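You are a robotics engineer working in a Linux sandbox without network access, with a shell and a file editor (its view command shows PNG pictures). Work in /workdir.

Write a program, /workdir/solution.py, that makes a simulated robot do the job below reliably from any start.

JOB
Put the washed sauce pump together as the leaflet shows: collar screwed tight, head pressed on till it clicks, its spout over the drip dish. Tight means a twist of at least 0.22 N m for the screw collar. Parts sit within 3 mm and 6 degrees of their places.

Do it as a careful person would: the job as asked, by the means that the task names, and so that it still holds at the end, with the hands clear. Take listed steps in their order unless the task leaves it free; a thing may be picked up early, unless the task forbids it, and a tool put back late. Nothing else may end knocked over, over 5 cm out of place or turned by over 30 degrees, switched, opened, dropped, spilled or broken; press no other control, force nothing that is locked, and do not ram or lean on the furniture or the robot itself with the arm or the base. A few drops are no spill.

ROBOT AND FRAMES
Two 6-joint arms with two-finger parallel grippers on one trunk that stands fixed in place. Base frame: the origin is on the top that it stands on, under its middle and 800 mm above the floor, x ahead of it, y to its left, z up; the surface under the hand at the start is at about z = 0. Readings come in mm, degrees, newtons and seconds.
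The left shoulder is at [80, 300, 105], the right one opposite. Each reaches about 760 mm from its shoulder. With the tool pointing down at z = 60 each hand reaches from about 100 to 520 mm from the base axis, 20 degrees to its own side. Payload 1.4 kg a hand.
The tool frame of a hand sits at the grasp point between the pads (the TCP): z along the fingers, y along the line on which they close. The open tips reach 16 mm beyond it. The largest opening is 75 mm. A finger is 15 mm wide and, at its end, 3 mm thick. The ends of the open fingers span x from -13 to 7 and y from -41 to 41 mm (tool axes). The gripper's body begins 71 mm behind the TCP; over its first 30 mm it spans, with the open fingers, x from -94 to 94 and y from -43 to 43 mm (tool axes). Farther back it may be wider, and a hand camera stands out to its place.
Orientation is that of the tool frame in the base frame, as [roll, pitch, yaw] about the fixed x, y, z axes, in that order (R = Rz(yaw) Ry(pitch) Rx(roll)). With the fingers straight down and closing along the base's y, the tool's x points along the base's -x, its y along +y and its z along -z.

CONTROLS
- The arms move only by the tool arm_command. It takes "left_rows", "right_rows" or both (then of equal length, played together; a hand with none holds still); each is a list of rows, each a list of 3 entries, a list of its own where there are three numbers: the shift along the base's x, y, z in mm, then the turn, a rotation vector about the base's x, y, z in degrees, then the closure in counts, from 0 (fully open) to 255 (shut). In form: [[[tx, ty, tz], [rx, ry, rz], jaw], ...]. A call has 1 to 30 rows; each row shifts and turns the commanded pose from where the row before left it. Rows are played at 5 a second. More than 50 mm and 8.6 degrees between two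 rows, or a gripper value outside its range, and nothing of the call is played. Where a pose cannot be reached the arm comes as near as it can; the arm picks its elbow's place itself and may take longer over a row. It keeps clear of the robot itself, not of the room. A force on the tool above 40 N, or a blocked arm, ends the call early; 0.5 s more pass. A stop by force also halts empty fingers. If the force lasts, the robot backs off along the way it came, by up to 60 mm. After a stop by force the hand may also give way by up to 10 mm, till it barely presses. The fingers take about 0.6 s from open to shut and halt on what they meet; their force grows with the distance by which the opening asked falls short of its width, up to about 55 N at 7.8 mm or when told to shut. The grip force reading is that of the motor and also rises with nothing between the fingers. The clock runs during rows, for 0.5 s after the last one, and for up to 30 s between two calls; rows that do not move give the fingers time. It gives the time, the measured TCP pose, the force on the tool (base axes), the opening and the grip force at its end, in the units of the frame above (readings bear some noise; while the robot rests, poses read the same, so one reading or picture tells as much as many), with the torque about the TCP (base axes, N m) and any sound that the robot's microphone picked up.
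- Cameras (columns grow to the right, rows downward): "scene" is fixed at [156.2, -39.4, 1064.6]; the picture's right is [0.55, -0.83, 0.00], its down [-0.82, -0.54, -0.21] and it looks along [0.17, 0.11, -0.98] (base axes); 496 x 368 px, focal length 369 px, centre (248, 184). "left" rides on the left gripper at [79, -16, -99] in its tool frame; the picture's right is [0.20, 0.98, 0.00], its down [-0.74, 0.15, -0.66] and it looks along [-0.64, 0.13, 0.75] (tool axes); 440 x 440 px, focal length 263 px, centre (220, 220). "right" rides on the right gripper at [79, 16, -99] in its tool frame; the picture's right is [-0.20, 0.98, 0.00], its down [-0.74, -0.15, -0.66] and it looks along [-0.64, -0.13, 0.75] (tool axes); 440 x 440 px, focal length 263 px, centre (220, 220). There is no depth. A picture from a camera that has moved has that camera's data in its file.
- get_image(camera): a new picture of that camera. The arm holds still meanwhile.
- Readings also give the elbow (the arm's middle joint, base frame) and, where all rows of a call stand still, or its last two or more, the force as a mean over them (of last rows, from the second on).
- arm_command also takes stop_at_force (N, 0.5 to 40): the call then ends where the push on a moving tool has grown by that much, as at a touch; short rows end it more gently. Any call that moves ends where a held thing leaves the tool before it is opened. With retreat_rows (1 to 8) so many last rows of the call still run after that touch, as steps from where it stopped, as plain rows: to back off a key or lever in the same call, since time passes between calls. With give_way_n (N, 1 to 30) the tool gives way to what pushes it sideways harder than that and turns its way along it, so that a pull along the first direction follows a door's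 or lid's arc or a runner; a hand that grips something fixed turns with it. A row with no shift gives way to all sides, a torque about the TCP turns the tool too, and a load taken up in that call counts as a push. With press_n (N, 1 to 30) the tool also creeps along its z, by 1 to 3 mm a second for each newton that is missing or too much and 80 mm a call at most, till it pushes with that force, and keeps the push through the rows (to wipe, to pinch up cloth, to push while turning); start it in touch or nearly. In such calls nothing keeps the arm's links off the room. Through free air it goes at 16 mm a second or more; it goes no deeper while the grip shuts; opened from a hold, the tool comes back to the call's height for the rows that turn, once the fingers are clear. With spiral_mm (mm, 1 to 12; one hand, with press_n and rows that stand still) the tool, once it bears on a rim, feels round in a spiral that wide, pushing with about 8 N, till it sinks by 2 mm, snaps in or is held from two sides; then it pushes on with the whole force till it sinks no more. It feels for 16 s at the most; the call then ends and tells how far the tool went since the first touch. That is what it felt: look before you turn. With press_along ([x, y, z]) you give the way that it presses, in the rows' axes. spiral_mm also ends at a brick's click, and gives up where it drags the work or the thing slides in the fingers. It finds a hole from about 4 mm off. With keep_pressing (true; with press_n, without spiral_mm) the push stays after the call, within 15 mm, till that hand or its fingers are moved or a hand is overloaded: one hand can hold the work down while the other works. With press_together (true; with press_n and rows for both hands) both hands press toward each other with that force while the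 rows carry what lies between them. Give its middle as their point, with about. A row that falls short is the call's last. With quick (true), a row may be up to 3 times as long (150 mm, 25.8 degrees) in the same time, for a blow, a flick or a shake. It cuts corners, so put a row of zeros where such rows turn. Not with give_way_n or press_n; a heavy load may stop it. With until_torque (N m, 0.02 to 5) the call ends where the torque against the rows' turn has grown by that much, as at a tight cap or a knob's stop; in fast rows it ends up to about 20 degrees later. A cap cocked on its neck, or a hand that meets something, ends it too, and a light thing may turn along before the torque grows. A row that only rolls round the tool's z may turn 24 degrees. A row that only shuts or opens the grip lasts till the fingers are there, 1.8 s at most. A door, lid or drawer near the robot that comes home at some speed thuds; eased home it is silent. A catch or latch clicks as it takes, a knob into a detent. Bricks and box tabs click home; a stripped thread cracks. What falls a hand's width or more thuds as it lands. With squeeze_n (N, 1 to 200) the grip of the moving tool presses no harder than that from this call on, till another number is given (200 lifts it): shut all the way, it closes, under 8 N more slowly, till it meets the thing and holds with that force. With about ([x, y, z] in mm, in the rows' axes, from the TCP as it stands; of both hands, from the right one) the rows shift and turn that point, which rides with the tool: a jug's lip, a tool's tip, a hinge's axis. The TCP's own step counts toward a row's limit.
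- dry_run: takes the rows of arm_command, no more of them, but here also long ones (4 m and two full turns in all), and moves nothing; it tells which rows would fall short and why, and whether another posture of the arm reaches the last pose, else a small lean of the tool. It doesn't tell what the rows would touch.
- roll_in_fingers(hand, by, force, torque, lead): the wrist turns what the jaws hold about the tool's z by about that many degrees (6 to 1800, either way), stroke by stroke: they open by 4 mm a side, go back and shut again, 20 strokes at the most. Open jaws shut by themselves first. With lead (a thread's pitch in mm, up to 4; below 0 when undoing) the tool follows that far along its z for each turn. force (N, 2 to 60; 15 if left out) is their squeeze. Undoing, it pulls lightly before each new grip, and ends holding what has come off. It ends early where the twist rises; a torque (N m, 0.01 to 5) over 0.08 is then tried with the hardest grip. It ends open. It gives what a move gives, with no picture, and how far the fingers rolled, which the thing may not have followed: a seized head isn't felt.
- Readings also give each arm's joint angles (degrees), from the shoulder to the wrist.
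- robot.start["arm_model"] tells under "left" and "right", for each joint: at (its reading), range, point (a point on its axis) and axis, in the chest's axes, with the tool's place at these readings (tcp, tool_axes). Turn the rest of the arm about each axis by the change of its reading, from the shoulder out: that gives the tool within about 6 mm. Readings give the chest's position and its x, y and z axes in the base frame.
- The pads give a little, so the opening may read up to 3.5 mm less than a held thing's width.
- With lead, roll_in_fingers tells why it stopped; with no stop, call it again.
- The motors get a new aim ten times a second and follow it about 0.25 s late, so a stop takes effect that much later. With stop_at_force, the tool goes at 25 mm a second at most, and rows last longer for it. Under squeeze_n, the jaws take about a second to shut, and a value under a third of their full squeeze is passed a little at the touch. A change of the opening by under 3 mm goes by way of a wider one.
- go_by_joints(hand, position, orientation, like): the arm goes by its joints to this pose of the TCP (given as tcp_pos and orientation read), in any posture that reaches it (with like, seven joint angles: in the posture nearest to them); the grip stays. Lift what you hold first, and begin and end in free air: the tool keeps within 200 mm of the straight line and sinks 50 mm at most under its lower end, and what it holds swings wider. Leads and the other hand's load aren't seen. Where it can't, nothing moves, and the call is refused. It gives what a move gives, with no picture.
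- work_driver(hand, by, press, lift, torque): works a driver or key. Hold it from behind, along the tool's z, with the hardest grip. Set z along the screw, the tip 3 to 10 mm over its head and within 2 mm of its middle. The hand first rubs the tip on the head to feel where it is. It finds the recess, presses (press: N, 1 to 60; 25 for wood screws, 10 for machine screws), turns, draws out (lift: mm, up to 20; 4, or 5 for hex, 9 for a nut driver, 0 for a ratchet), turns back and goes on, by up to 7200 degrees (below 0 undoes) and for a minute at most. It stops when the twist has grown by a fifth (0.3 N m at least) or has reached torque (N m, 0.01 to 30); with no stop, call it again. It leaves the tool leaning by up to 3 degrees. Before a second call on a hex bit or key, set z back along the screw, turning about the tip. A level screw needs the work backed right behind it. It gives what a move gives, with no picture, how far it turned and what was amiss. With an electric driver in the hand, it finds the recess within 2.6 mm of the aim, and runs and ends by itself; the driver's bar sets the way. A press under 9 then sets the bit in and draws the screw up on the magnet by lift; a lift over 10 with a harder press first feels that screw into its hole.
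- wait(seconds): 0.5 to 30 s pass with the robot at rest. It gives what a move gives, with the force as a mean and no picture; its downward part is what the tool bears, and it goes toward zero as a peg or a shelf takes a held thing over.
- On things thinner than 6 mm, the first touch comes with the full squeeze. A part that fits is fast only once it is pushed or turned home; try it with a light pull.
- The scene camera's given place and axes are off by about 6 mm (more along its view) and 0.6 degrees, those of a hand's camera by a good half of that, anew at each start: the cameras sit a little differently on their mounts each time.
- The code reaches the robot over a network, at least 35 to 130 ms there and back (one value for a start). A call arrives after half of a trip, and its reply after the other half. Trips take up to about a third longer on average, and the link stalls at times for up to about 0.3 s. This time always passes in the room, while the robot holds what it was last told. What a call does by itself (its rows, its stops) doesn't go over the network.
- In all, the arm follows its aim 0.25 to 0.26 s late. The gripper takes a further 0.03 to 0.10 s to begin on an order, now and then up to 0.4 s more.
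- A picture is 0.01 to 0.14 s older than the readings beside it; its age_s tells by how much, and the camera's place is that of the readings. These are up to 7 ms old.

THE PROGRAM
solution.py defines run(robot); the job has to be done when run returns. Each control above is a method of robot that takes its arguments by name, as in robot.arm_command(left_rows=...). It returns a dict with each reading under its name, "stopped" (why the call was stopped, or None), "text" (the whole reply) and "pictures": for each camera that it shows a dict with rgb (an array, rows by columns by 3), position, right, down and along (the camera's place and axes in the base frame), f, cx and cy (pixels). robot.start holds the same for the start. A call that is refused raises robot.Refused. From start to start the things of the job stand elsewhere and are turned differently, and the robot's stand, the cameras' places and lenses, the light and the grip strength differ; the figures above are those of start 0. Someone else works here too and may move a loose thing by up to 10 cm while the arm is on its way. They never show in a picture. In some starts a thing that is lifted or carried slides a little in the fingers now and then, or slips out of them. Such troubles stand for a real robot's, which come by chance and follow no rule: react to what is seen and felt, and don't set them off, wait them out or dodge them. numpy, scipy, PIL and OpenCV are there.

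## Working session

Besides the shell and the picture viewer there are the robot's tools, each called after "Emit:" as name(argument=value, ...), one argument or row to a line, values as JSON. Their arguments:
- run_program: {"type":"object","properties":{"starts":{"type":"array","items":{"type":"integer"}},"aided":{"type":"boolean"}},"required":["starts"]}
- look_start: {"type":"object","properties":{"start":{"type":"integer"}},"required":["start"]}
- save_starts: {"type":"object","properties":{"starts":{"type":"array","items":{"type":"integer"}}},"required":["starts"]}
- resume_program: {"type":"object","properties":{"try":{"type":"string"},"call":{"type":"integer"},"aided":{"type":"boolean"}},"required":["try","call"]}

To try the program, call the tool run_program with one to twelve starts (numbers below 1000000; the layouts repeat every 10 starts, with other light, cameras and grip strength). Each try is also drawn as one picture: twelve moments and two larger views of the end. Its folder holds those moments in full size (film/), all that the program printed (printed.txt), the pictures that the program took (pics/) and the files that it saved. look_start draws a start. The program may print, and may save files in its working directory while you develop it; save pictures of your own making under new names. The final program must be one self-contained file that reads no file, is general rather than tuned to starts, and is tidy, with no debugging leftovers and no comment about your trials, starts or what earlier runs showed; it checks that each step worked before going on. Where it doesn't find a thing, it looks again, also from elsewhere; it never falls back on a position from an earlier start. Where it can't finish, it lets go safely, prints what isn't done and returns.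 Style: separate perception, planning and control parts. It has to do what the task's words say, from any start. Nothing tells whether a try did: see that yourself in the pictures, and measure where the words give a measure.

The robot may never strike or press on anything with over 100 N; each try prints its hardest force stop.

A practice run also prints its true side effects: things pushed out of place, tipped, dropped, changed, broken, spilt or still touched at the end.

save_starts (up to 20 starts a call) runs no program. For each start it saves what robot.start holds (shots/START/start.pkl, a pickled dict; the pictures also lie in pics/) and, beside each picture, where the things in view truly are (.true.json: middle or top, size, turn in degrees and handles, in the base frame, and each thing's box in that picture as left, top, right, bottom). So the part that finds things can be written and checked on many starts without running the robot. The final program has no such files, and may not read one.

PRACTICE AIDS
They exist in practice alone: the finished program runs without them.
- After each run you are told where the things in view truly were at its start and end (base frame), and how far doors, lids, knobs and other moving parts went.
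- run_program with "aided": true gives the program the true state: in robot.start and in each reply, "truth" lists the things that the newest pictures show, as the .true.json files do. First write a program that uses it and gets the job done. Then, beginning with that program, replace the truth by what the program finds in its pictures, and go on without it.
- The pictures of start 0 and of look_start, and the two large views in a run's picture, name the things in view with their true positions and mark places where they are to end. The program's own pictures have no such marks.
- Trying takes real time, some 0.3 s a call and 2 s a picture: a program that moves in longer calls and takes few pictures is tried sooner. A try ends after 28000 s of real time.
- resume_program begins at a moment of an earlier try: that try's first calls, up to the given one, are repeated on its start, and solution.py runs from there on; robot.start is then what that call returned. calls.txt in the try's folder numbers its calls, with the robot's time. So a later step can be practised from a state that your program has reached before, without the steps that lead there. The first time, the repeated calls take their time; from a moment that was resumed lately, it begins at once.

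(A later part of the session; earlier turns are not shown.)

```bash
cd /workdir/dev; cat src/50_find.py src/70_control.py
```

```text
# =====================================================================================
# Perception: finding things whose place is not known
# =====================================================================================

TILE, PLAUSIBLE, SURE = 60.0, 0.6, 0.75
ROUND_PARTS = ("barrel", "ball", "spring", "piston", "collar")


def find_board(belief, shot):
    """Puts the board, the largest blue thing in the scene camera's picture, into the belief."""
    picture, camera = shot.board_picture(), belief.pose("scene camera")
    count, labels, stats, _ = cv2.connectedComponentsWithStats((picture.rgb[..., 0] > 120).astype(np.uint8))
    if count < 2 or stats[1:, cv2.CC_STAT_AREA].max() < 1000:
        return False
    pixels = np.argwhere(labels == 1 + stats[1:, cv2.CC_STAT_AREA].argmax())[:, ::-1]
    rays = np.c_[(pixels - picture.centre) / picture.f, np.ones(len(pixels))] @ camera.R.T
    points = camera.p + rays * (BOARD_Z - camera.p[2]) / rays[:, 2:]
    (x, y), _, turn = cv2.minAreaRect(points[:, :2].astype(np.float32))
    belief.put("board", standing(x, y, CLOTH_Z, wrap(rad(turn), np.pi / 2) - np.pi / 2),
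               spread((12, 12, 0.3), (0.05, 0.05, 5)))
    return belief.see_board_roughly(picture) > 0


@dataclass(frozen=True)
class Sought:
    """How a thing is searched for: the look of some points on it, the grid's step, and its turns about z."""
    look: str
    marks: np.ndarray
    step: float
    turns: np.ndarray = (0.0,)


def marks_on(radius, *heights):
    return np.vstack([radius * spin(2, rad(np.arange(0, 360, 60)))[:, :, 0] + z * UP for z in heights])


def turns(step, whole):
    return rad(np.arange(0, whole, step))


SOUGHT = {
    "stand": Sought("red", np.array([(x, -14.5, z) for x in (-30, 0, 30) for z in (47, 75)]), 6, turns(7.5, 360)),
    "lid": Sought("plain", marks_on(40, LID_PLATE + 0.5), 5, turns(7.5, 180)),
    "head": Sought("red", marks_on(10, 31), 4, turns(15, 360)),
    "dish": Sought("plain", marks_on(18, 19), 4, turns(10, 180)),
    "collar": Sought("dark", marks_on(17, 20.5), 3),
    "barrel": Sought("white", marks_on(14.2, 30, 60, 88.5), 3),
    "spring": Sought("glinting", marks_on(9.8, 12, 25, 38), 2.5),
    "piston": Sought("dark", marks_on(8, 13.6), 2.5),
    "ball": Sought("glinting", marks_on(1, 7), 2),
}


class View:
    """A picture from a known camera pose, in which the robot and the things already found are masked."""

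    def __init__(self, picture, belief, but=None):
        self.picture, self.camera = picture, belief.pose(picture.camera + " camera")
        self.blockers = belief.blockers(picture.camera, but)
        free = np.ones(picture.rgb.shape[:2], np.float32)
        for shape, pose, _ in self.blockers:
            for solid in shape.solids[1:2] if shape is SHAPES["board"] else shape.solids:
                local = self.camera.local(pose(solid.cloud))
                if (local[:, 2] > 5).sum() > 2:
                    corners = picture.project(local[local[:, 2] > 5]).round().astype(np.int32)
                    cv2.fillConvexPoly(free, cv2.convexHull(corners), 0)
        self.free = packed(cv2.erode(free, np.ones((7, 7), np.uint8)))
        self.layers = {}

    def layer(self, blur, look):
        """The smeared edges, the mask, and the likeness to a look where that is not masked."""
        if (blur, look) not in self.layers:
            free = self.free[..., None] / PACKING
            edges = cv2.GaussianBlur(self.picture.crests[..., :2] * free, (0, 0), blur) * (2.4 * blur / PACKING)
            edges /= np.maximum(norm(edges, axis=-1, keepdims=True), 1)
            self.layers[blur, look] = packed(np.dstack([edges, free, free * self.picture.likeness(look)[..., None]]))
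        return self.layers[blur, look]

    def worth(self, points):
        """How well the view shows what lies about the points."""
        local = self.camera.local(points)
        shown = sample(self.free, self.picture.project(local)[None])[0] * (local[:, 2] > 40)
        return shown.mean() * min(1.0, (self.picture.f / norm(local, axis=1).mean()) ** 1.5)

    def evidence(self, name, pose, shifts):
        """For each shift of the thing: the share of its edges in view, that of them that shows, and the same
        for its marks."""
        shape, sought, picture = SHAPES[name], SOUGHT[name], self.picture
        eye, shifts = pose.local(self.camera.p), (shifts @ self.camera.R).astype(np.float32)
        points, tangents = shape.outline(eye)[:2]
        chosen = np.flatnonzero(~shape.hides(points, eye, -0.4))
        chosen = chosen[np.linspace(0, len(chosen) - 1, 48).astype(int)]
        local = self.camera.local(pose(points[chosen]))
        normals = doubled(picture.normals(local, tangents[chosen] @ pose.R.T @ self.camera.R)).astype(np.float32)
        layer = self.layer(1.5 if sought.step * picture.f < 3 * local[:, 2].mean() else 2.5, sought.look)
        values = sample(layer, picture.project(local[:, None].astype(np.float32) + shifts))
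        marks = sought.marks if name == "ball" else sought.marks[~shape.hides(sought.marks, eye, -0.4)]
        marked = np.zeros((2, len(shifts)))
        if len(marks):
            marked = sample(layer, picture.project(self.camera.local(pose(marks))[:, None] + shifts)).mean(0).T[2:]
        return np.array([values[..., 2].mean(0), np.einsum("nkc,nc->k", values[..., :2], normals) / 48, *marked])


def resting_height(board, points, reach):
    """About how high a thing rests whose underside reaches so far around each point."""
    beyond = np.abs(board.local(points)[..., :2]).max(-1) - BOARD_SIZE / 2
    return np.interp(beyond, (0, reach), (BOARD_Z, CLOTH_Z))


def rate(views, name, pose, shifts):
    """How much the views speak for the thing being at `pose`, moved by each of the shifts."""
    around = pose(SHAPES[name].middle) + shifts[::max(1, len(shifts) // 16)]
    worths = np.array([view.worth(around) for view in views])
    total = np.zeros((4, len(shifts)))
    for i in np.argsort(-worths)[:7]:
        if worths[i] > 0.02:
            nearness = min(1.0, (views[i].picture.f / norm(views[i].camera.p - pose.p)) ** 1.5)
            total += nearness * views[i].evidence(name, pose, shifts)
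    return total[1] / (total[0] + 0.5) + 0.4 * total[3] / (total[2] + 0.3)


def shows(view, name, pose):
    """Whether one view shows the thing within a few mm of `pose`; None if too little of that place is in view."""
    ticks = np.arange(-4, 4.1, 2)
    edges_seen, edges, marks_seen, marks = view.evidence(name, pose, np.stack(np.meshgrid(ticks, ticks, [0.0]), -1).reshape(-1, 3))
    if edges_seen.max() < 0.3:
        return None
    return bool((edges / (edges_seen + 0.05) + 0.4 * marks / (marks_seen + 0.05)).max() > 0.55)


def work_area(belief, step, around=None):
    """A grid over the table within the arms' reach, or over as much of it as lies `around` a point."""
    x, y = np.meshgrid(np.arange(-140 + step / 2, 220, step), np.arange(-340 + step / 2, 255, step))
    points = belief.pose("board").p + np.c_[x.ravel(), y.ravel(), np.full(x.size, 12)]
    if around is None:
        return points
    distances = norm((points - around)[:, :2], axis=1)
    return points[distances < distances.min() + 110 + step / 2]


def propose(views, board, name, attitudes, tiles, count):
    """The likeliest poses of the thing on a grid over the tiles, as (rating, pose)."""
    step, found = SOUGHT[name].step, []
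    ticks = np.arange(-TILE / 2, TILE / 2, step)
    grid = np.stack(np.meshgrid(ticks, ticks, [0.0]), -1).reshape(-1, 3)
    for tile in tiles:
        spots = tile + grid
        spots[:, 2] = resting_height(board, spots, 0.6 * np.ptp(SHAPES[name].cloud[:, 0]) / 2)
        for attitude in attitudes:
            ratings = rate(views, name, attitude.moved(spots.mean(0)), spots - spots.mean(0))
            found.append((ratings.max(), attitude.moved(spots[ratings.argmax()])))
    chosen = []
    for rating, pose in sorted(found, key=lambda entry: -entry[0]):
        if len(chosen) < count and all(norm(pose.p - other.p) > 2 * step or norm(pose.R - other.R) > 0.5
                                       for _, other in chosen):
            chosen.append((rating, pose))
    return chosen


def resting_doubt(board, name, pose):
    """How a thing may be turned and raised, about its middle: more so where it lies across the board's edge."""
    beyond = np.abs(board.local(pose(SHAPES[name].cloud))[:, :2]).max(-1) - BOARD_SIZE / 2
    height, tilt = (2.5, 5) if beyond.min() < 1 and beyond.max() > -1 else (0.5, 0.6)
    if name in ("stand", "head"):
        height, tilt = max(height, 1.5), max(tilt, 2.5)
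    doubt = spread((3, 3, height), (tilt, tilt, 5))
    if name in ROUND_PARTS:
        across = np.eye(6)
        across[3:, 3:] -= np.outer(pose.axis, pose.axis)
        doubt = across @ doubt @ across.T
    return doubt


def refine(views, board, name, pose):
    """Lays the thing on the edges of all views at once. Gives its rating and pose."""
    shape = SHAPES[name]
    if name == "head" and norm((pose.p - board(HEAD_PEG))[:2]) < 9:
        pose = Pose(board(HEAD_PEG), pose.R)
    best = sorted(views, key=lambda view: -view.worth(pose(shape.cloud)))[:8]
    for share in (1, 0.3):
        outlines = [Outline(view.picture, view.camera, shape, pose, view.blockers) for view in best]
        outlines = [outline for outline in outlines if len(outline) > 8]
        if outlines:
            A = carry_twist(-pose.R @ shape.middle)
            pose = pose.nudged(fit_outlines(outlines, share * A @ resting_doubt(board, name, pose) @ A.T, 1.3).twist)
    return rate(views, name, pose, np.zeros((1, 3)))[0], pose


def locate(views, board, name, tiles):
    """The thing's pose if the views show it on these tiles, and its rating."""
    best = (0, None)
    upright = [Pose(R=spin(2, turn)) for turn in SOUGHT[name].turns]
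    lying = [Pose(R=spin(2, turn)) @ LYING[name] for turn in turns(12, 360)] if name in LYING else []
    for attitudes in (upright, lying):
        if best[0] < SURE:
            found = [refine(views, board, name, pose) for _, pose in propose(views, board, name, attitudes, tiles, 4)]
            best = max([best] + found, key=lambda entry: entry[0])
    return best


class Survey:
    """Pictures from all round, gone through again and again as more things are found in them."""

    def __init__(self, belief, shots):
        self.belief, self.shots = belief, shots
        self.pictures = [shot.picture() for shot in shots]

    def replay(self, pictures):
        """Gives the pictures one by one, with the belief's arms as they stood for each."""
        now = dict(self.belief.joints), dict(self.belief.gaps)
        for shot, picture in zip(self.shots, pictures):
            self.belief.read(shot.joints, shot.gaps)
            yield picture
        self.belief.read(*now)

    def calibrate(self):
        """Finds the arms' errors roughly from the board's blue, beginning with the fullest views of it."""
        belief = self.belief
        shown = [len(Outline(picture, belief.pose(picture.camera + " camera"), BOARD_PLATE, belief.pose("board"),
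                             belief.blockers(picture.camera, "board"))) for picture in self.replay(self.pictures)]
        order = np.argsort(shown)[::-1]
        self.shots, self.pictures = ([items[i] for i in order] for items in (self.shots, self.pictures))
        for picture in self.replay(shot.board_picture() for shot in self.shots):
            belief.see_board_roughly(picture)
        self.views()

    def views(self):
        """Fits all that is known to the pictures, without counting them as seen yet."""
        doubt, views = self.belief.P.copy(), []
        for picture in self.replay(self.pictures):
            self.belief.look(picture)
            views.append(View(picture, self.belief))
        self.belief.P = doubt
        return views

    def find(self, names, tiles):
        """Puts the things into the belief. Gives the names of those that do not show."""
        belief, missing = self.belief, []
        for name in names:
            rating, pose = locate(self.views(), belief.pose("board"), name, tiles)
            if rating < PLAUSIBLE:
                missing.append(name)
                continue
            belief.put(name, pose, np.zeros((6, 6)))
            belief.loosen(name, 0.15 * resting_doubt(belief.pose("board"), name, pose), SHAPES[name].middle)
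        for picture in self.replay(self.pictures):
            belief.look(picture)
        return missing


# =====================================================================================
# Control: rows for the arms
# =====================================================================================

STICTION = rad([0.33, 0.5, -0.55, 0.5, 0.35, 0.33])
SETTLING = np.outer([0.8, -0.65, 0.5, -0.4, 0.3, -0.2, 0.1, 0], rad([0.7, 1, -1, 1, 1, 1]))
STIFFNESS = np.array([80.0, 80, 80, 10, 10, 10])


class Stopped(Trouble):
    """The robot ended a move early."""


def eased(count):
    """Shares of the way for about `count` rows that start and end gently."""
    steps = np.r_[0.5, np.ones(max(int(np.ceil(count - 1.2)), 0)), 0.5, 0.2]
    return np.cumsum(steps) / steps.sum()


def trembling(postures):
    """The postures with a small tremor, which keeps the joints from sticking."""
    postures = np.vstack([postures, postures[-1], postures[-1], postures[-1]])
    sizes = 0.7 * (-1.0) ** np.arange(len(postures))
    sizes[-2:] *= (0.8, 0)
    return postures + np.outer(sizes, STICTION)


class Arms:
    """Moves the arms and keeps the belief's readings up to date."""

    def __init__(self, robot, belief):
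        self.robot, self.belief, self.reply = robot, belief, robot.start
        self.aim, self.opening = dict(belief.joints), dict.fromkeys(HANDS, FULL_OPENING)

    def take(self, reply):
        self.reply = reply
        self.belief.read({hand: read_joints(reply, hand) for hand in HANDS},
                         {hand: reply[hand + "_finger_gap"] for hand in HANDS})

    def shoot(self, camera):
        data = self.robot.get_image(camera=camera)["pictures"][camera]
        return Shot(camera, data, dict(self.belief.joints), dict(self.belief.gaps))

    def play(self, hand, postures, openings=None, **options):
        """Sends the postures as rows. Raises Stopped if the robot ends them early."""
        poses = forward(hand, np.vstack([self.aim[hand], postures]))
        openings = np.broadcast_to(self.opening[hand] if openings is None else openings, len(postures))
        steps = [poses[i + 1].twist_from(poses[i]) for i in range(len(postures))]
        if any(norm(step[:3]) > 49.5 or norm(step[3:]) > rad(8.55) for step in steps):
            raise NoWay(f"the {hand} arm cannot move that way")
        rows = [[step[:3].tolist(), np.degrees(step[3:]).tolist(), round(255 * (1 - opening / FULL_OPENING))]
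                for step, opening in zip(steps, openings)]
        self.opening[hand] = float(openings[-1])
        for first in range(0, len(rows), 30):
            self.take(self.robot.arm_command(**{hand + "_rows": rows[first:first + 30]}, **options))
            if self.reply["stopped"]:
                self.rest(hand)
                raise Stopped(self.reply["stopped"])
        self.aim[hand] = np.array(postures[-1])

    def rest(self, hand):
        """Takes the posture that the arm has come to as the one that it was told."""
        self.aim[hand] = self.belief.joints[hand]

    def settle(self, hand, postures, openings=None):
        """Plays the postures and ends with a fading shake, which brings the joints to where they are told."""
        self.play(hand, np.vstack([postures, postures[-1] + SETTLING]), openings)
        self.rest(hand)

    def travel(self, hand, goal, opening=None, floor=TRAVEL_Z, precise=False):
        """Goes to the readings `goal` by a free way."""
        postures = [self.aim[hand]]
        for q in Room(self.belief, hand).route(goal, max(self.belief.gaps[hand], opening or 0), floor):
            poses = forward(hand, np.linspace(postures[-1], q, 11))
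            steps = np.array([poses[i + 1].twist_from(poses[i]) for i in range(10)])
            count = 10 * max(norm(steps[:, :3], axis=1).max() / 36, norm(steps[:, 3:], axis=1).max() / rad(8),
                             np.abs(q - postures[-1]).max() / rad(80))
            postures += list(postures[-1] + np.outer(eased(count), q - postures[-1]))
        if precise:
            self.settle(hand, np.array(postures[1:]), opening)
        else:
            self.play(hand, np.array(postures[1:] + [goal]), opening)

    def line(self, hand, tool, step):
        """Postures along the straight way to a true tool pose."""
        start = forward(hand, self.aim[hand])
        twist = forward(hand, self.belief.readings_for(hand, tool)).twist_from(start)
        shares = eased(max(norm(twist[:3]) / step, norm(twist[3:]) / rad(min(step, 6))))
        postures, margins = inverse(hand, Pose(start.p + np.outer(shares, twist[:3]),
                                               exp(np.outer(shares, twist[3:])) @ start.R))
        if margins.min() < rad(-2):
            raise NoWay(f"the {hand} hand cannot reach there")
        return postures

    def glide(self, hand, tool, step=10.0):
        self.play(hand, self.line(hand, tool, step))

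    def steer(self, hand, tool):
        """Goes straight to a pose in free air, as exactly as may be."""
        self.settle(hand, self.line(hand, tool, 10.0))

    def creep(self, hand, tool, step=2.5):
        """Goes slowly and straight, near things or in touch with them."""
        self.play(hand, trembling(self.line(hand, tool, step)))

    def correct(self, hand, tool, axes=np.eye(3)):
        """Creeps on by what the tool is still off a pose, along the given axes only."""
        error = tool.p - self.belief.pose(hand).p
        self.creep(hand, self.told(hand).moved(axes @ error))

    def bear(self, hand, point, force=(0, 0, 0), torque=(0, 0, 0)):
        """Pushes (N) and twists (N m) at a point that the hand holds, by aiming the soft joints beyond where they are."""
        q, at = self.belief.joints[hand], self.belief.pose(hand).local(point)
        points, axes, tool = chain(hand, q)
        goal = q + (np.cross(axes, tool(at) - points) @ force / 1000 + axes @ torque) / STIFFNESS
        step = forward(hand, goal).twist_from(forward(hand, self.aim[hand]))
        shares = eased(max(norm(step[:3]) / 12, norm(step[3:]) / rad(3), 3))
        self.play(hand, np.vstack([trembling(self.aim[hand] + np.outer(shares, goal - self.aim[hand])), goal, goal]))

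    def told(self, hand):
        """The true tool pose that the arm is aiming at."""
        return self.belief.tool(hand, self.aim[hand])[0]

    def jaws(self, hand, *openings, **options):
        self.play(hand, np.tile(self.aim[hand], (len(openings), 1)), np.clip(openings, 0, FULL_OPENING), **options)

    def park(self, hand, floor=TRAVEL_Z):
        if np.abs(self.aim[hand] - PARKED[hand]).max() > rad(3):
            self.travel(hand, PARKED[hand], floor=floor)

    def rise(self, hand):
        """Leaves the start pose upward, before anything is known of what lies around."""
        tool = forward(hand, self.aim[hand])
        high = inverse(hand, Pose(tool.p + 90 * UP, tool.R @ spin(1, rad(-20))))[0]
        self.play(hand, np.vstack([a + np.outer(eased(6), b - a)
                                   for a, b in ((self.aim[hand], high), (high, PARKED[hand]))]))
```

```bash
cd /workdir/dev; cat src/60_plan.py
```

```text
# =====================================================================================
# Planning: room to move, grasps, views and routes
# =====================================================================================

class NoWay(Trouble):
    """The arm cannot get there."""


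@lru_cache(maxsize=None)
def hand_balls(gap):
    """Balls (x, y, z, radius) around the gripper and its camera; all but the fingertips have some slack."""
    finger = [(x, 1.5, 14.5, 1.8) for x in (-10, -2.5, 5)] + [(x, 2.5, 4, 2.5) for x in (-15, -5, 5)] + \
        [(x, 4, -10, 5) for x in (-23, -10, 3)] + [(x, 7, -25, 9) for x in (-33, -16, 0)] + \
        [(x, 11, -45, 14) for x in (-46, -24, -2)]
    balls = [(x, side * (gap / 2 + y), z, r) for x, y, z, r in finger for side in (1, -1)]
    balls += [(x, y, -84, 27) for x in (-72, -40, -6) for y in (-40, 0, 40)]
    balls += [(-44, 0, z, 44) for z in (-125, -166, -200)]
    return np.array(balls + [(82, 14, -104, 24), (82, -14, -104, 24), (45, 0, -112, 24)])


def arm_balls(hand, q, gap):
    """Centres and radii of balls around an arm, for any number of postures."""
    points, axes, tool = chain(hand, q)
    shoulder, elbow, wrist, hub = (points[..., j, :] for j in range(1, 5))
    bracket = elbow + 55 * unit(np.cross(wrist - elbow, axes[..., 2, :]))
    links = [bracket + t * (wrist - bracket) for t in (0, 0.25, 0.5, 0.75, 1)]
    links += [0.4 * shoulder + 0.6 * elbow, elbow, hub, hub + 70 * axes[..., 4, :]]
    balls = hand_balls(round(gap))
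    return np.concatenate([tool(balls[:, :3]), np.stack(links, -2)], -2), np.r_[balls[:, 3], [50] * len(links)]


MAST = Shape().drum(45, 0, 1100, (30, 0))
LEAFLET = Shape().box(400, 620, -100, 330, (200, 0))
LEFT_BORDER = Shape().box(900, 400, -100, 1000, (330, 520)).drum(42, 0, 60, (-50, 255)).box(290, 60, 0, 32, (165, 248))


class Room:
    """All that one arm has to keep clear of, as things stand now."""

    def __init__(self, belief, hand, without=(), other_arm=True):
        self.hand, self.belief = hand, belief
        board = belief.pose("board").p
        self.obstacles = [(MAST, Pose()), (LEFT_BORDER, Pose(board)),
                          (LEAFLET, Pose((board[0] + 215, board[1] - 50, CLOTH_Z), spin(1, rad(15))))]
        self.obstacles += [(SHAPES[name], belief.pose(name)) for name in belief.things()
                           if name not in without and belief.root(name) != hand]
        self.load = [belief.value[name](SHAPES[name].cloud) for name in belief.things()
                     if name not in without and belief.parent[name] == hand]
        other = other_hand(hand)
        self.other = arm_balls(other, belief.joints[other], belief.gaps[other]) if other_arm else None

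    def distance(self, points, radii, floor=CLOTH_Z):
        """For each ball, its least distance to anything."""
        least = points[..., 2] - floor
        for shape, pose in self.obstacles:
            local = pose.local(points)
            near = norm(local - shape.middle, axis=-1) - shape.extent - radii < 40
            if near.any():
                least[near] = np.minimum(least[near], shape.distance(local[near]))
        if self.other is not None:
            centres, sizes = (a[self.other[1] > 12] for a in self.other)
            apart = cdist(points.reshape(-1, 3), centres) - sizes - 15
            least = np.minimum(least, apart.min(1).reshape(least.shape))
        return least - radii

    def distances(self, q, gap, floor=CLOTH_Z):
        """How far the balls of the arm and its load stay from everything in these true postures."""
        points, radii = arm_balls(self.hand, q, gap)
        for cloud in self.load:
            points = np.concatenate([points, forward(self.hand, q)(cloud)], -2)
            radii = np.r_[radii, np.zeros(len(cloud))]
        return self.distance(points, radii, floor)

    def clearance(self, q, gap, floor=CLOTH_Z):
        return self.distances(q, gap, floor).min(-1)

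    def merit(self, stages):
        """Rates candidates that each pass through some stages of (tool poses, gap). Unfit ones get -inf."""
        postures, margins = zip(*(inverse(self.hand, tool) for tool, _ in stages))
        margin = np.degrees(np.min(margins, 0))
        fit = (margin > 1) & (np.abs(np.array(postures) - postures[0]).max((0, -1)) < rad(50))
        fit &= (np.abs(stages[0][0].R[..., 2, 1]) < 0.3) & (wrist_reach(self.hand, np.array(postures)).min(0) > 55)
        tips, body = np.full(margin.shape, 3.0), np.full(margin.shape, 12.0)
        for q, (_, gap) in zip(postures, stages):
            if fit.any():
                distances = self.distances(q[fit], gap)
                tips[fit] = np.minimum(tips[fit], distances[:, :FINGERTIP_BALLS].min(1))
                body[fit] = np.minimum(body[fit], distances[:, FINGERTIP_BALLS:].min(1))
                fit &= np.minimum(tips, body) > -3
        merit = np.interp(margin, (1, 4, 14), (-3, 1, 3.5)) + np.interp(tips, (-3, 0.5, 3), (-7, 0, 1)) + \
            np.interp(body, (-3, 0.5, 12), (-7, 0, 3))
        return np.where(fit, merit, -np.inf)

    def route(self, goal, gap, floor):
        """Postures (as read) by which the arm gets to `goal` above the loose things, with as much room as there is."""
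        error = self.belief.value[self.hand][OFFSET]
        ends = np.array([self.belief.joints[self.hand], goal])
        at_ends, tips = self.distances(ends + error, gap, floor), forward(self.hand, ends).p
        for seed, (room, growth) in enumerate(((20, 0.2), (14, 0.1), (9, 0.04), (5, 0))):
            def free(q):
                away = cdist(forward(self.hand, q).p, tips) + 100 * cdist(q, ends)
                needed = np.minimum(room, (at_ends - 2 + growth * away[..., None]).min(1))
                return (self.distances(q + error, gap, floor) >= needed).all(1) & (wrist_reach(self.hand, q) > 50)

            path = connect(ends, self.waypoints(ends, seed), free)
            if path:
                return path
        raise NoWay(f"the {self.hand} arm finds no free way")

    def waypoints(self, ends, seed):
        """Postures above and behind both ends, and random ones in between."""
        random, tools = np.random.default_rng(seed), forward(self.hand, ends)
        near = [inverse(self.hand, tools.moved(up * UP - back * tools.axis))[0]
                for up, back in ((30, 0), (60, 0), (100, 0), (20, 40), (60, 60))]
        between = ends[0] + np.outer(random.uniform(-0.2, 1.2, 600).clip(0, 1), ends[1] - ends[0])
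        scatter = random.standard_normal((600, 6)) * random.uniform(0.05, 0.5, (600, 1))
        nodes = np.vstack([*near, PARKED[self.hand], between + scatter])
        return nodes[(np.minimum(nodes - JOINT_LOW, JOINT_HIGH - nodes) > rad(3)).all(1)]


def connect(ends, nodes, free):
    """The cheapest chain of straight, free joint moves from one end to the other; None if there is none."""
    def passable(a, b):
        return free(np.linspace(a, b, 3 + int(np.abs(a - b).max() / rad(1.5)))).all()

    if passable(*ends):
        return [ends[1]]
    nodes = np.vstack([ends, nodes[free(nodes)][:90]])
    cost, checked = cdist(nodes * JOINT_EFFORT, nodes * JOINT_EFFORT) ** 1.2 + 0.15, set()
    for _ in range(300):
        before = dijkstra(cost, indices=1, return_predecessors=True)[1]
        if before[0] < 0:
            break
        path = [0]
        while path[-1] != 1:
            path.append(before[path[-1]])
        for a, b in zip(path, path[1:]):
            if (a, b) not in checked and not passable(nodes[a], nodes[b]):
                cost[a, b] = cost[b, a] = 0
                break
            checked.add((a, b))
        else:
            return list(nodes[path[1:]])
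    return None


FINGERTIP_BALLS = 18
TRAVEL_Z, SURVEY_Z = 85.0, 150.0
JOINT_EFFORT = np.array([1, 1, 1, 0.6, 0.6, 0.3])
PARKED = {hand: inverse(hand, Pose((250, y, 260), tool_axes(heading, rad(-35))))[0]
          for hand, y, heading in (("left", 305, 0), ("right", -400, rad(-20)))}


def other_hand(hand):
    return HANDS[hand == "left"]


@dataclass(frozen=True)
class Grip:
    """A way to hold a part: across `width` at `height` on its axis, `bite` beyond the TCP.

    `flat` tells that the pads square the part up; `across` limits the headings by their cosine.
    """
    width: float
    height: float
    bite: float
    bonus: float = 0.0
    flat: bool = True
    across: tuple = (0.0, 1.0)
    pad_x: float = -3.0

    @property
    def opening(self):
        return min(self.width + 22, FULL_OPENING)


@dataclass(frozen=True)
class Part:
    """Where a part belongs on its base. It first meets something `entry` above that seat and is let go `drop` above."""
    base: str
    seat: tuple
    entry: float
    drop: float
    symmetry: int
    grips: tuple
    over_stem: bool = False


ROUND = 36
PARTS = {
    "dish": Part("stand", (*POCKET_AT, 7.5), 7, 0, 2,
                 (Grip(68.7, 19.5, 7, 1, across=(0, 0.01)), Grip(68.7, 19.5, 10, across=(0, 0.01)),
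                  Grip(48.5, 19.5, 7, 1, across=(0.999, 1)))),
    "lid": Part("stand", (*PAN_AT, 90), 10, 0, 2, (Grip(38.8, 23, 8, 1), Grip(38.8, 24, 10))),
    "barrel": Part("lid", (0, 0, -56), 85, 14, ROUND, (Grip(37.3, 86.5, 6, 1, False), Grip(27.3, 68, 6))),
    "ball": Part("barrel", (0, 0, 4), 84, 85, ROUND,
                 (Grip(14, 7, 11, 1, False, pad_x=-1), Grip(14, 7, 12, 0, False, pad_x=1))),
    "spring": Part("barrel", (0, 0, 20), 68, 53, ROUND, (Grip(18.4, 31, 6, 1), Grip(18.4, 32, 10))),
    "piston": Part("barrel", (0, 0, 60), 28, 0, ROUND, (Grip(10, 62, 4, 1), Grip(10, 62, 11))),
    "collar": Part("lid", (0, 0, 26), 39, 0, ROUND, (Grip(52.3, 12, 6, 1), Grip(52.3, 12, 9)), True),
    "head": Part("stand", (*PAN_AT, 152), 17, 0, 1,
                 (Grip(39.2, 27, 4, 1, False, (0, 0.7)), Grip(39.2, 27, 4, 0, False, (0.7, 1))), True),
}
COLLAR_TIGHT_Z, HEAD_CATCH = 17.5, 6.0
HEADINGS = rad(np.arange(ROUND) * 360 / ROUND)
LEANS = rad([-130, -115, -100, -90, -80, -70, -60, -50, -43, -36, -30, -24, -17, -10, 0, 10, 20, 35, 45, 55, 65, 80, 95,
             110, 120, 130])
HOVER, STAND_OFF, LIFT = 7.0, 55.0, 45.0


@dataclass
class Grasp:
    merit: float = -np.inf
    hand: str = None
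    grip: Grip = None
    tool: Pose = None


def grasp_poses(grip):
    """Tool poses in the part's frame, by lean and heading."""
    R = tool_axes(HEADINGS[None], LEANS[:, None])
    return Pose(grip.height * UP - R @ (grip.pad_x, 0, grip.bite), R)


@lru_cache(maxsize=None)
def grasp_merits(name, grip):
    """Rates the grasps on the part alone: the hand must not touch it but with the pads."""
    balls = hand_balls(round(grip.width + 3))
    fit = (SHAPES[name].distance(grasp_poses(grip)(balls[:, :3])) - balls[:, 3]).min(-1) > -0.5
    fit &= (grip.across[0] <= np.abs(np.cos(HEADINGS))) & (np.abs(np.cos(HEADINGS)) <= grip.across[1])
    return np.where(fit, grip.bonus - np.minimum(4 * (LEANS[:, None] - rad(-10)) ** 2, 3), -np.inf)


def backed(tool, distance):
    return tool.moved(-distance * tool.axis)


def pick_merits(room, name, pose, grip):
    """Rates the grasps on a part that lies at `pose`, by lean and heading."""
    tools = pose @ grasp_poses(grip)
    stages = [(backed(tools, d), grip.opening) for d in (0, 15, 35, STAND_OFF)]
    stages += [(tools.moved(h * UP), grip.width) for h in (LIFT / 2, LIFT)]
    return room.merit(stages) + grasp_merits(name, grip) - 30 * tools.R[..., 2, 1] ** 2


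def place_merits(room, grip, tools, axis, entry, drop):
    """Rates tool poses that have the part on its seat."""
    last = tools.moved(drop * axis)
    stages = [(tools.moved(h * axis), grip.width) for h in (drop, (drop + entry) / 2, entry + HOVER + 12)]
    return room.merit(stages + [(backed(last, d), grip.opening) for d in (0, 15, 35)])


def seat_merits(room, name, grip):
    """Rates the grasps by how well they let the part be put on its seat."""
    part = PARTS[name]
    seat = room.belief.pose(part.base) @ Pose(part.seat)
    merits = place_merits(room, grip, seat @ grasp_poses(grip), seat.axis, part.entry, part.drop)
    return np.max([np.roll(merits, shift, 1) for shift in range(0, ROUND, ROUND // part.symmetry)], 0)


def best_grasp(merits):
    """The best of the ratings, which are given by (hand, grip)."""
    hand, grip = max(merits, key=lambda key: merits[key].max())
    choice = np.unravel_index(merits[hand, grip].argmax(), merits[hand, grip].shape)
    return Grasp(merits[hand, grip][choice], hand, grip, grasp_poses(grip)[choice])


def surface_under(belief, points):
    """The height of the board or the cloth under each set of points; NaN across an edge."""
    board = belief.pose("board")
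    beyond = np.abs(board.local(points)[..., :2]).max(-1) - BOARD_SIZE / 2
    on_cloth = (beyond > 2) & (points[..., 0] > board.p[0] - 125) & (np.abs(points[..., 1] - board.p[1]) < 300)
    return np.select([(beyond < -2).all(-1), on_cloth.all(-1)], [BOARD_Z, CLOTH_Z], np.nan)


def free_spots(belief, name, attitude, count):
    """Some well-spread places between the arms to set the part down, each with the turns that fit there."""
    room, board, spots = Room(belief, "left", [name], other_arm=False), belief.pose("board").p, []
    cloud = Pose(np.zeros((ROUND, 3)), spin(2, HEADINGS))(np.unique(attitude(SHAPES[name].cloud) * (1, 1, 0), axis=0))
    sizes = np.zeros(cloud.shape[1])
    for x in np.arange(-110, 170, 15):
        for y in np.arange(-250, 130, 15):
            points = cloud + (board[0] + x, board[1] + y, 0)
            heights = surface_under(belief, points)
            if np.isfinite(heights).any():
                z = np.nanmax(heights)
                low, middle, high = (room.distance(points + (BOARD_Z + h) * UP, sizes, 0).min(1) for h in (6, 18, 40))
                clear = (heights == z) & (low > 5.5) & (middle > 12) & (high > 15)
                if clear.any():
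                    spot = standing(board[0] + x, board[1] + y, z)
                    spots.append((norm(spot.p[:2] - (330, 20)) - 2 * clear.sum() - 3 * high[clear].mean(), spot, clear))
    chosen = []
    for _, spot, clear in sorted(spots, key=lambda entry: entry[0]):
        if all(norm(spot.p - other.p) > 35 for other, _ in chosen):
            chosen.append((spot, clear))
    return chosen[:count]


def stopovers(belief, name):
    """Poses in which the part may be set down, each with the turns about its own axis that fit."""
    found = free_spots(belief, name, Pose(), 14)
    if belief.pose(name).axis[2] < 0.7 and name in LYING:
        for spot, clear in free_spots(belief, name, LYING[name], 4):
            found += [(spot @ Pose(R=spin(2, heading)) @ LYING[name], np.ones(ROUND, bool))
                      for heading in HEADINGS[::3][clear[::3]]]
    return found


def plan_transfer(belief, name, failed):
    """A grasp that takes the part to its seat or, failing that, to a spot (also returned) from where one does."""
    rooms = {hand: Room(belief, hand, [name], other_arm=False) for hand in HANDS}
    ways = [(hand, grip) for hand in HANDS for grip in PARTS[name].grips]
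    picking = {way: pick_merits(rooms[way[0]], name, belief.pose(name), way[1]) for way in ways}
    for grasp in failed:
        for hand, grip in ways:
            likeness = (grasp_poses(grip).R * grasp.tool.R).sum((-1, -2))
            picking[hand, grip] -= (hand == grasp.hand) * np.interp(likeness, (2.3, 3), (0.5, 2.5))
    seating = {way: seat_merits(rooms[way[0]], name, way[1]) for way in ways}
    best = best_grasp({way: picking[way] + seating[way] for way in ways})
    if best.merit > 8:
        return best, None
    merit, goal = best.merit + 3, None
    for spot, clear in stopovers(belief, name):
        there = {way: pick_merits(rooms[way[0]], name, spot, way[1]) for way in ways}
        for turn in np.flatnonzero(clear):
            first, second = (best_grasp({way: other[way] + np.roll(there[way], -turn, 1) for way in ways})
                             for other in (picking, seating))
            both = min(first.merit + 3, second.merit) + 0.1 * (first.merit + second.merit - 26)
            if both > merit:
                merit, best, goal = both, first, spot @ Pose(R=spin(2, HEADINGS[turn]))
    if not np.isfinite(best.merit):
        raise Trouble(f"neither hand can take the {name} to its place")
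    return best, goal


def plan_strokes(belief, grip):
    """Hand, lean and the first and last heading (in the lid's frame) of the longest stroke round the collar."""
    tools = belief.pose("lid") @ Pose(belief.value["collar"].p) @ grasp_poses(grip)
    best = (0,)
    for hand in HANDS:
        merits = Room(belief, hand, ["collar"], other_arm=False).merit(
            [(tools, FULL_OPENING), (tools.moved(-4 * UP), FULL_OPENING), (backed(tools, 35), FULL_OPENING)])
        q = inverse(hand, tools)[0]
        for least in (3, 0, -4):
            fit = (merits > least) & (np.abs(q - np.roll(q, 1, 1)).max(-1) < rad(25))
            for i, j in np.argwhere(fit):
                steps = np.roll(fit[i], -j)[:15].cumprod().sum() - 1
                if steps > 2:
                    best = max(best, (20 + 2 * least + steps - 6 * abs(LEANS[i]), hand, LEANS[i],
                                      HEADINGS[j] + HEADINGS[steps], HEADINGS[j]))
    if len(best) == 1:
        raise Trouble("neither hand can turn the collar")
    return best[1:]


def view_poses(hand, targets, distances, random):
    """Random tool poses whose camera has the targets in the free part of its picture."""
    count = len(targets)
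    R = tool_axes(random.uniform(-np.pi, np.pi, count), random.uniform(rad(-60), rad(50), count)) @ \
        spin(0, random.normal(0, 0.2, count))
    sight = unit(np.c_[random.uniform(-0.3, 0.3, count), random.uniform(-0.5, -0.25, count), np.ones(count)])
    away = -(R @ MOUNT[hand].R @ sight[..., None])[..., 0]
    tools = Pose(targets + distances[:, None] * away - R @ MOUNT[hand].p, R)
    q, margin = inverse(hand, tools)
    fit = (margin > rad(7)) & (wrist_reach(hand, q) > 70)
    return tools[fit], q[fit], away[fit], distances[fit]


def plan_view(belief, hand, target, prefer, keep_off=(), sees_past=()):
    """Readings at which the hand's camera sees `target`. `prefer` rates the directions to look from."""
    random, count, room = np.random.default_rng(2), 30000, Room(belief, hand)
    tools, q, away, distance = view_poses(hand, np.tile(target, (count, 1)), random.uniform(130, 400, count), random)
    merit = prefer(away) - distance / 100 - 0.3 * norm((q - belief.joints[hand]) * JOINT_EFFORT, axis=1)
    eyes = target + distance[:, None] * away
    for batch in np.array_split(np.argsort(-merit), 1 + len(merit) // 300):
        for i in batch[room.clearance(q[batch], FULL_OPENING, TRAVEL_Z) > 22]:
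            points, radii = arm_balls(hand, q[i], FULL_OPENING)
            if all((cdist(points, centres) - radii[:, None] - sizes).min() > 35 for centres, sizes in keep_off) and \
                    not any(shape.hides(at.local(target[None]), at.local(eyes[i]), 1.0)[0] for shape, at in sees_past):
                return belief.readings_for(hand, tools[i])
    raise NoWay(f"the {hand} camera has no view of that")


def plan_survey(belief, hands, cells, count, floor, distances, seed):
    """Postures, as (hand, readings), from which the cameras together see the cells best."""
    random, views = np.random.default_rng(seed), []
    screens = [(SHAPES[name], belief.pose(name)) for name in belief.things() if name == "stand"]
    for hand in hands:
        tools, q, _, _ = view_poses(hand, random.choice(cells, 9000), random.uniform(*distances, 9000), random)
        for i in np.flatnonzero(Room(belief, hand, other_arm=False).clearance(q[:900], FULL_OPENING, floor) > 25):
            camera = tools[i] @ MOUNT[hand]
            local, rays = camera.local(cells), camera.p - cells
            x, y = local[:, :2].T / np.maximum(local[:, 2], 1)
            free = (np.abs(x) < 0.78) & (y > -0.78) & ((y < -0.2) | ((np.abs(x) < 0.2) & (y < 0.35)))
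            for shape, pose in screens:
                free &= ~shape.hides(pose.local(cells), pose.local(camera.p), 0)
            nearness = np.exp(-(norm(rays, axis=1) / (1.25 * distances[1])) ** 2)
            views.append((hand, q[i], free * np.maximum(unit(rays)[:, 2], 0) ** 1.5 * nearness))
    need, chosen = np.ones(len(cells)), []
    for _ in range(count if views else 0):
        hand, q, quality = max(views, key=lambda view: view[2] @ need)
        need = need * (1 - quality) ** 2.5
        chosen.append((hand, q))
        views = [view for view in views if view[0] != hand or np.abs(view[1] - q).max() > rad(25)] or views
    return chosen
```

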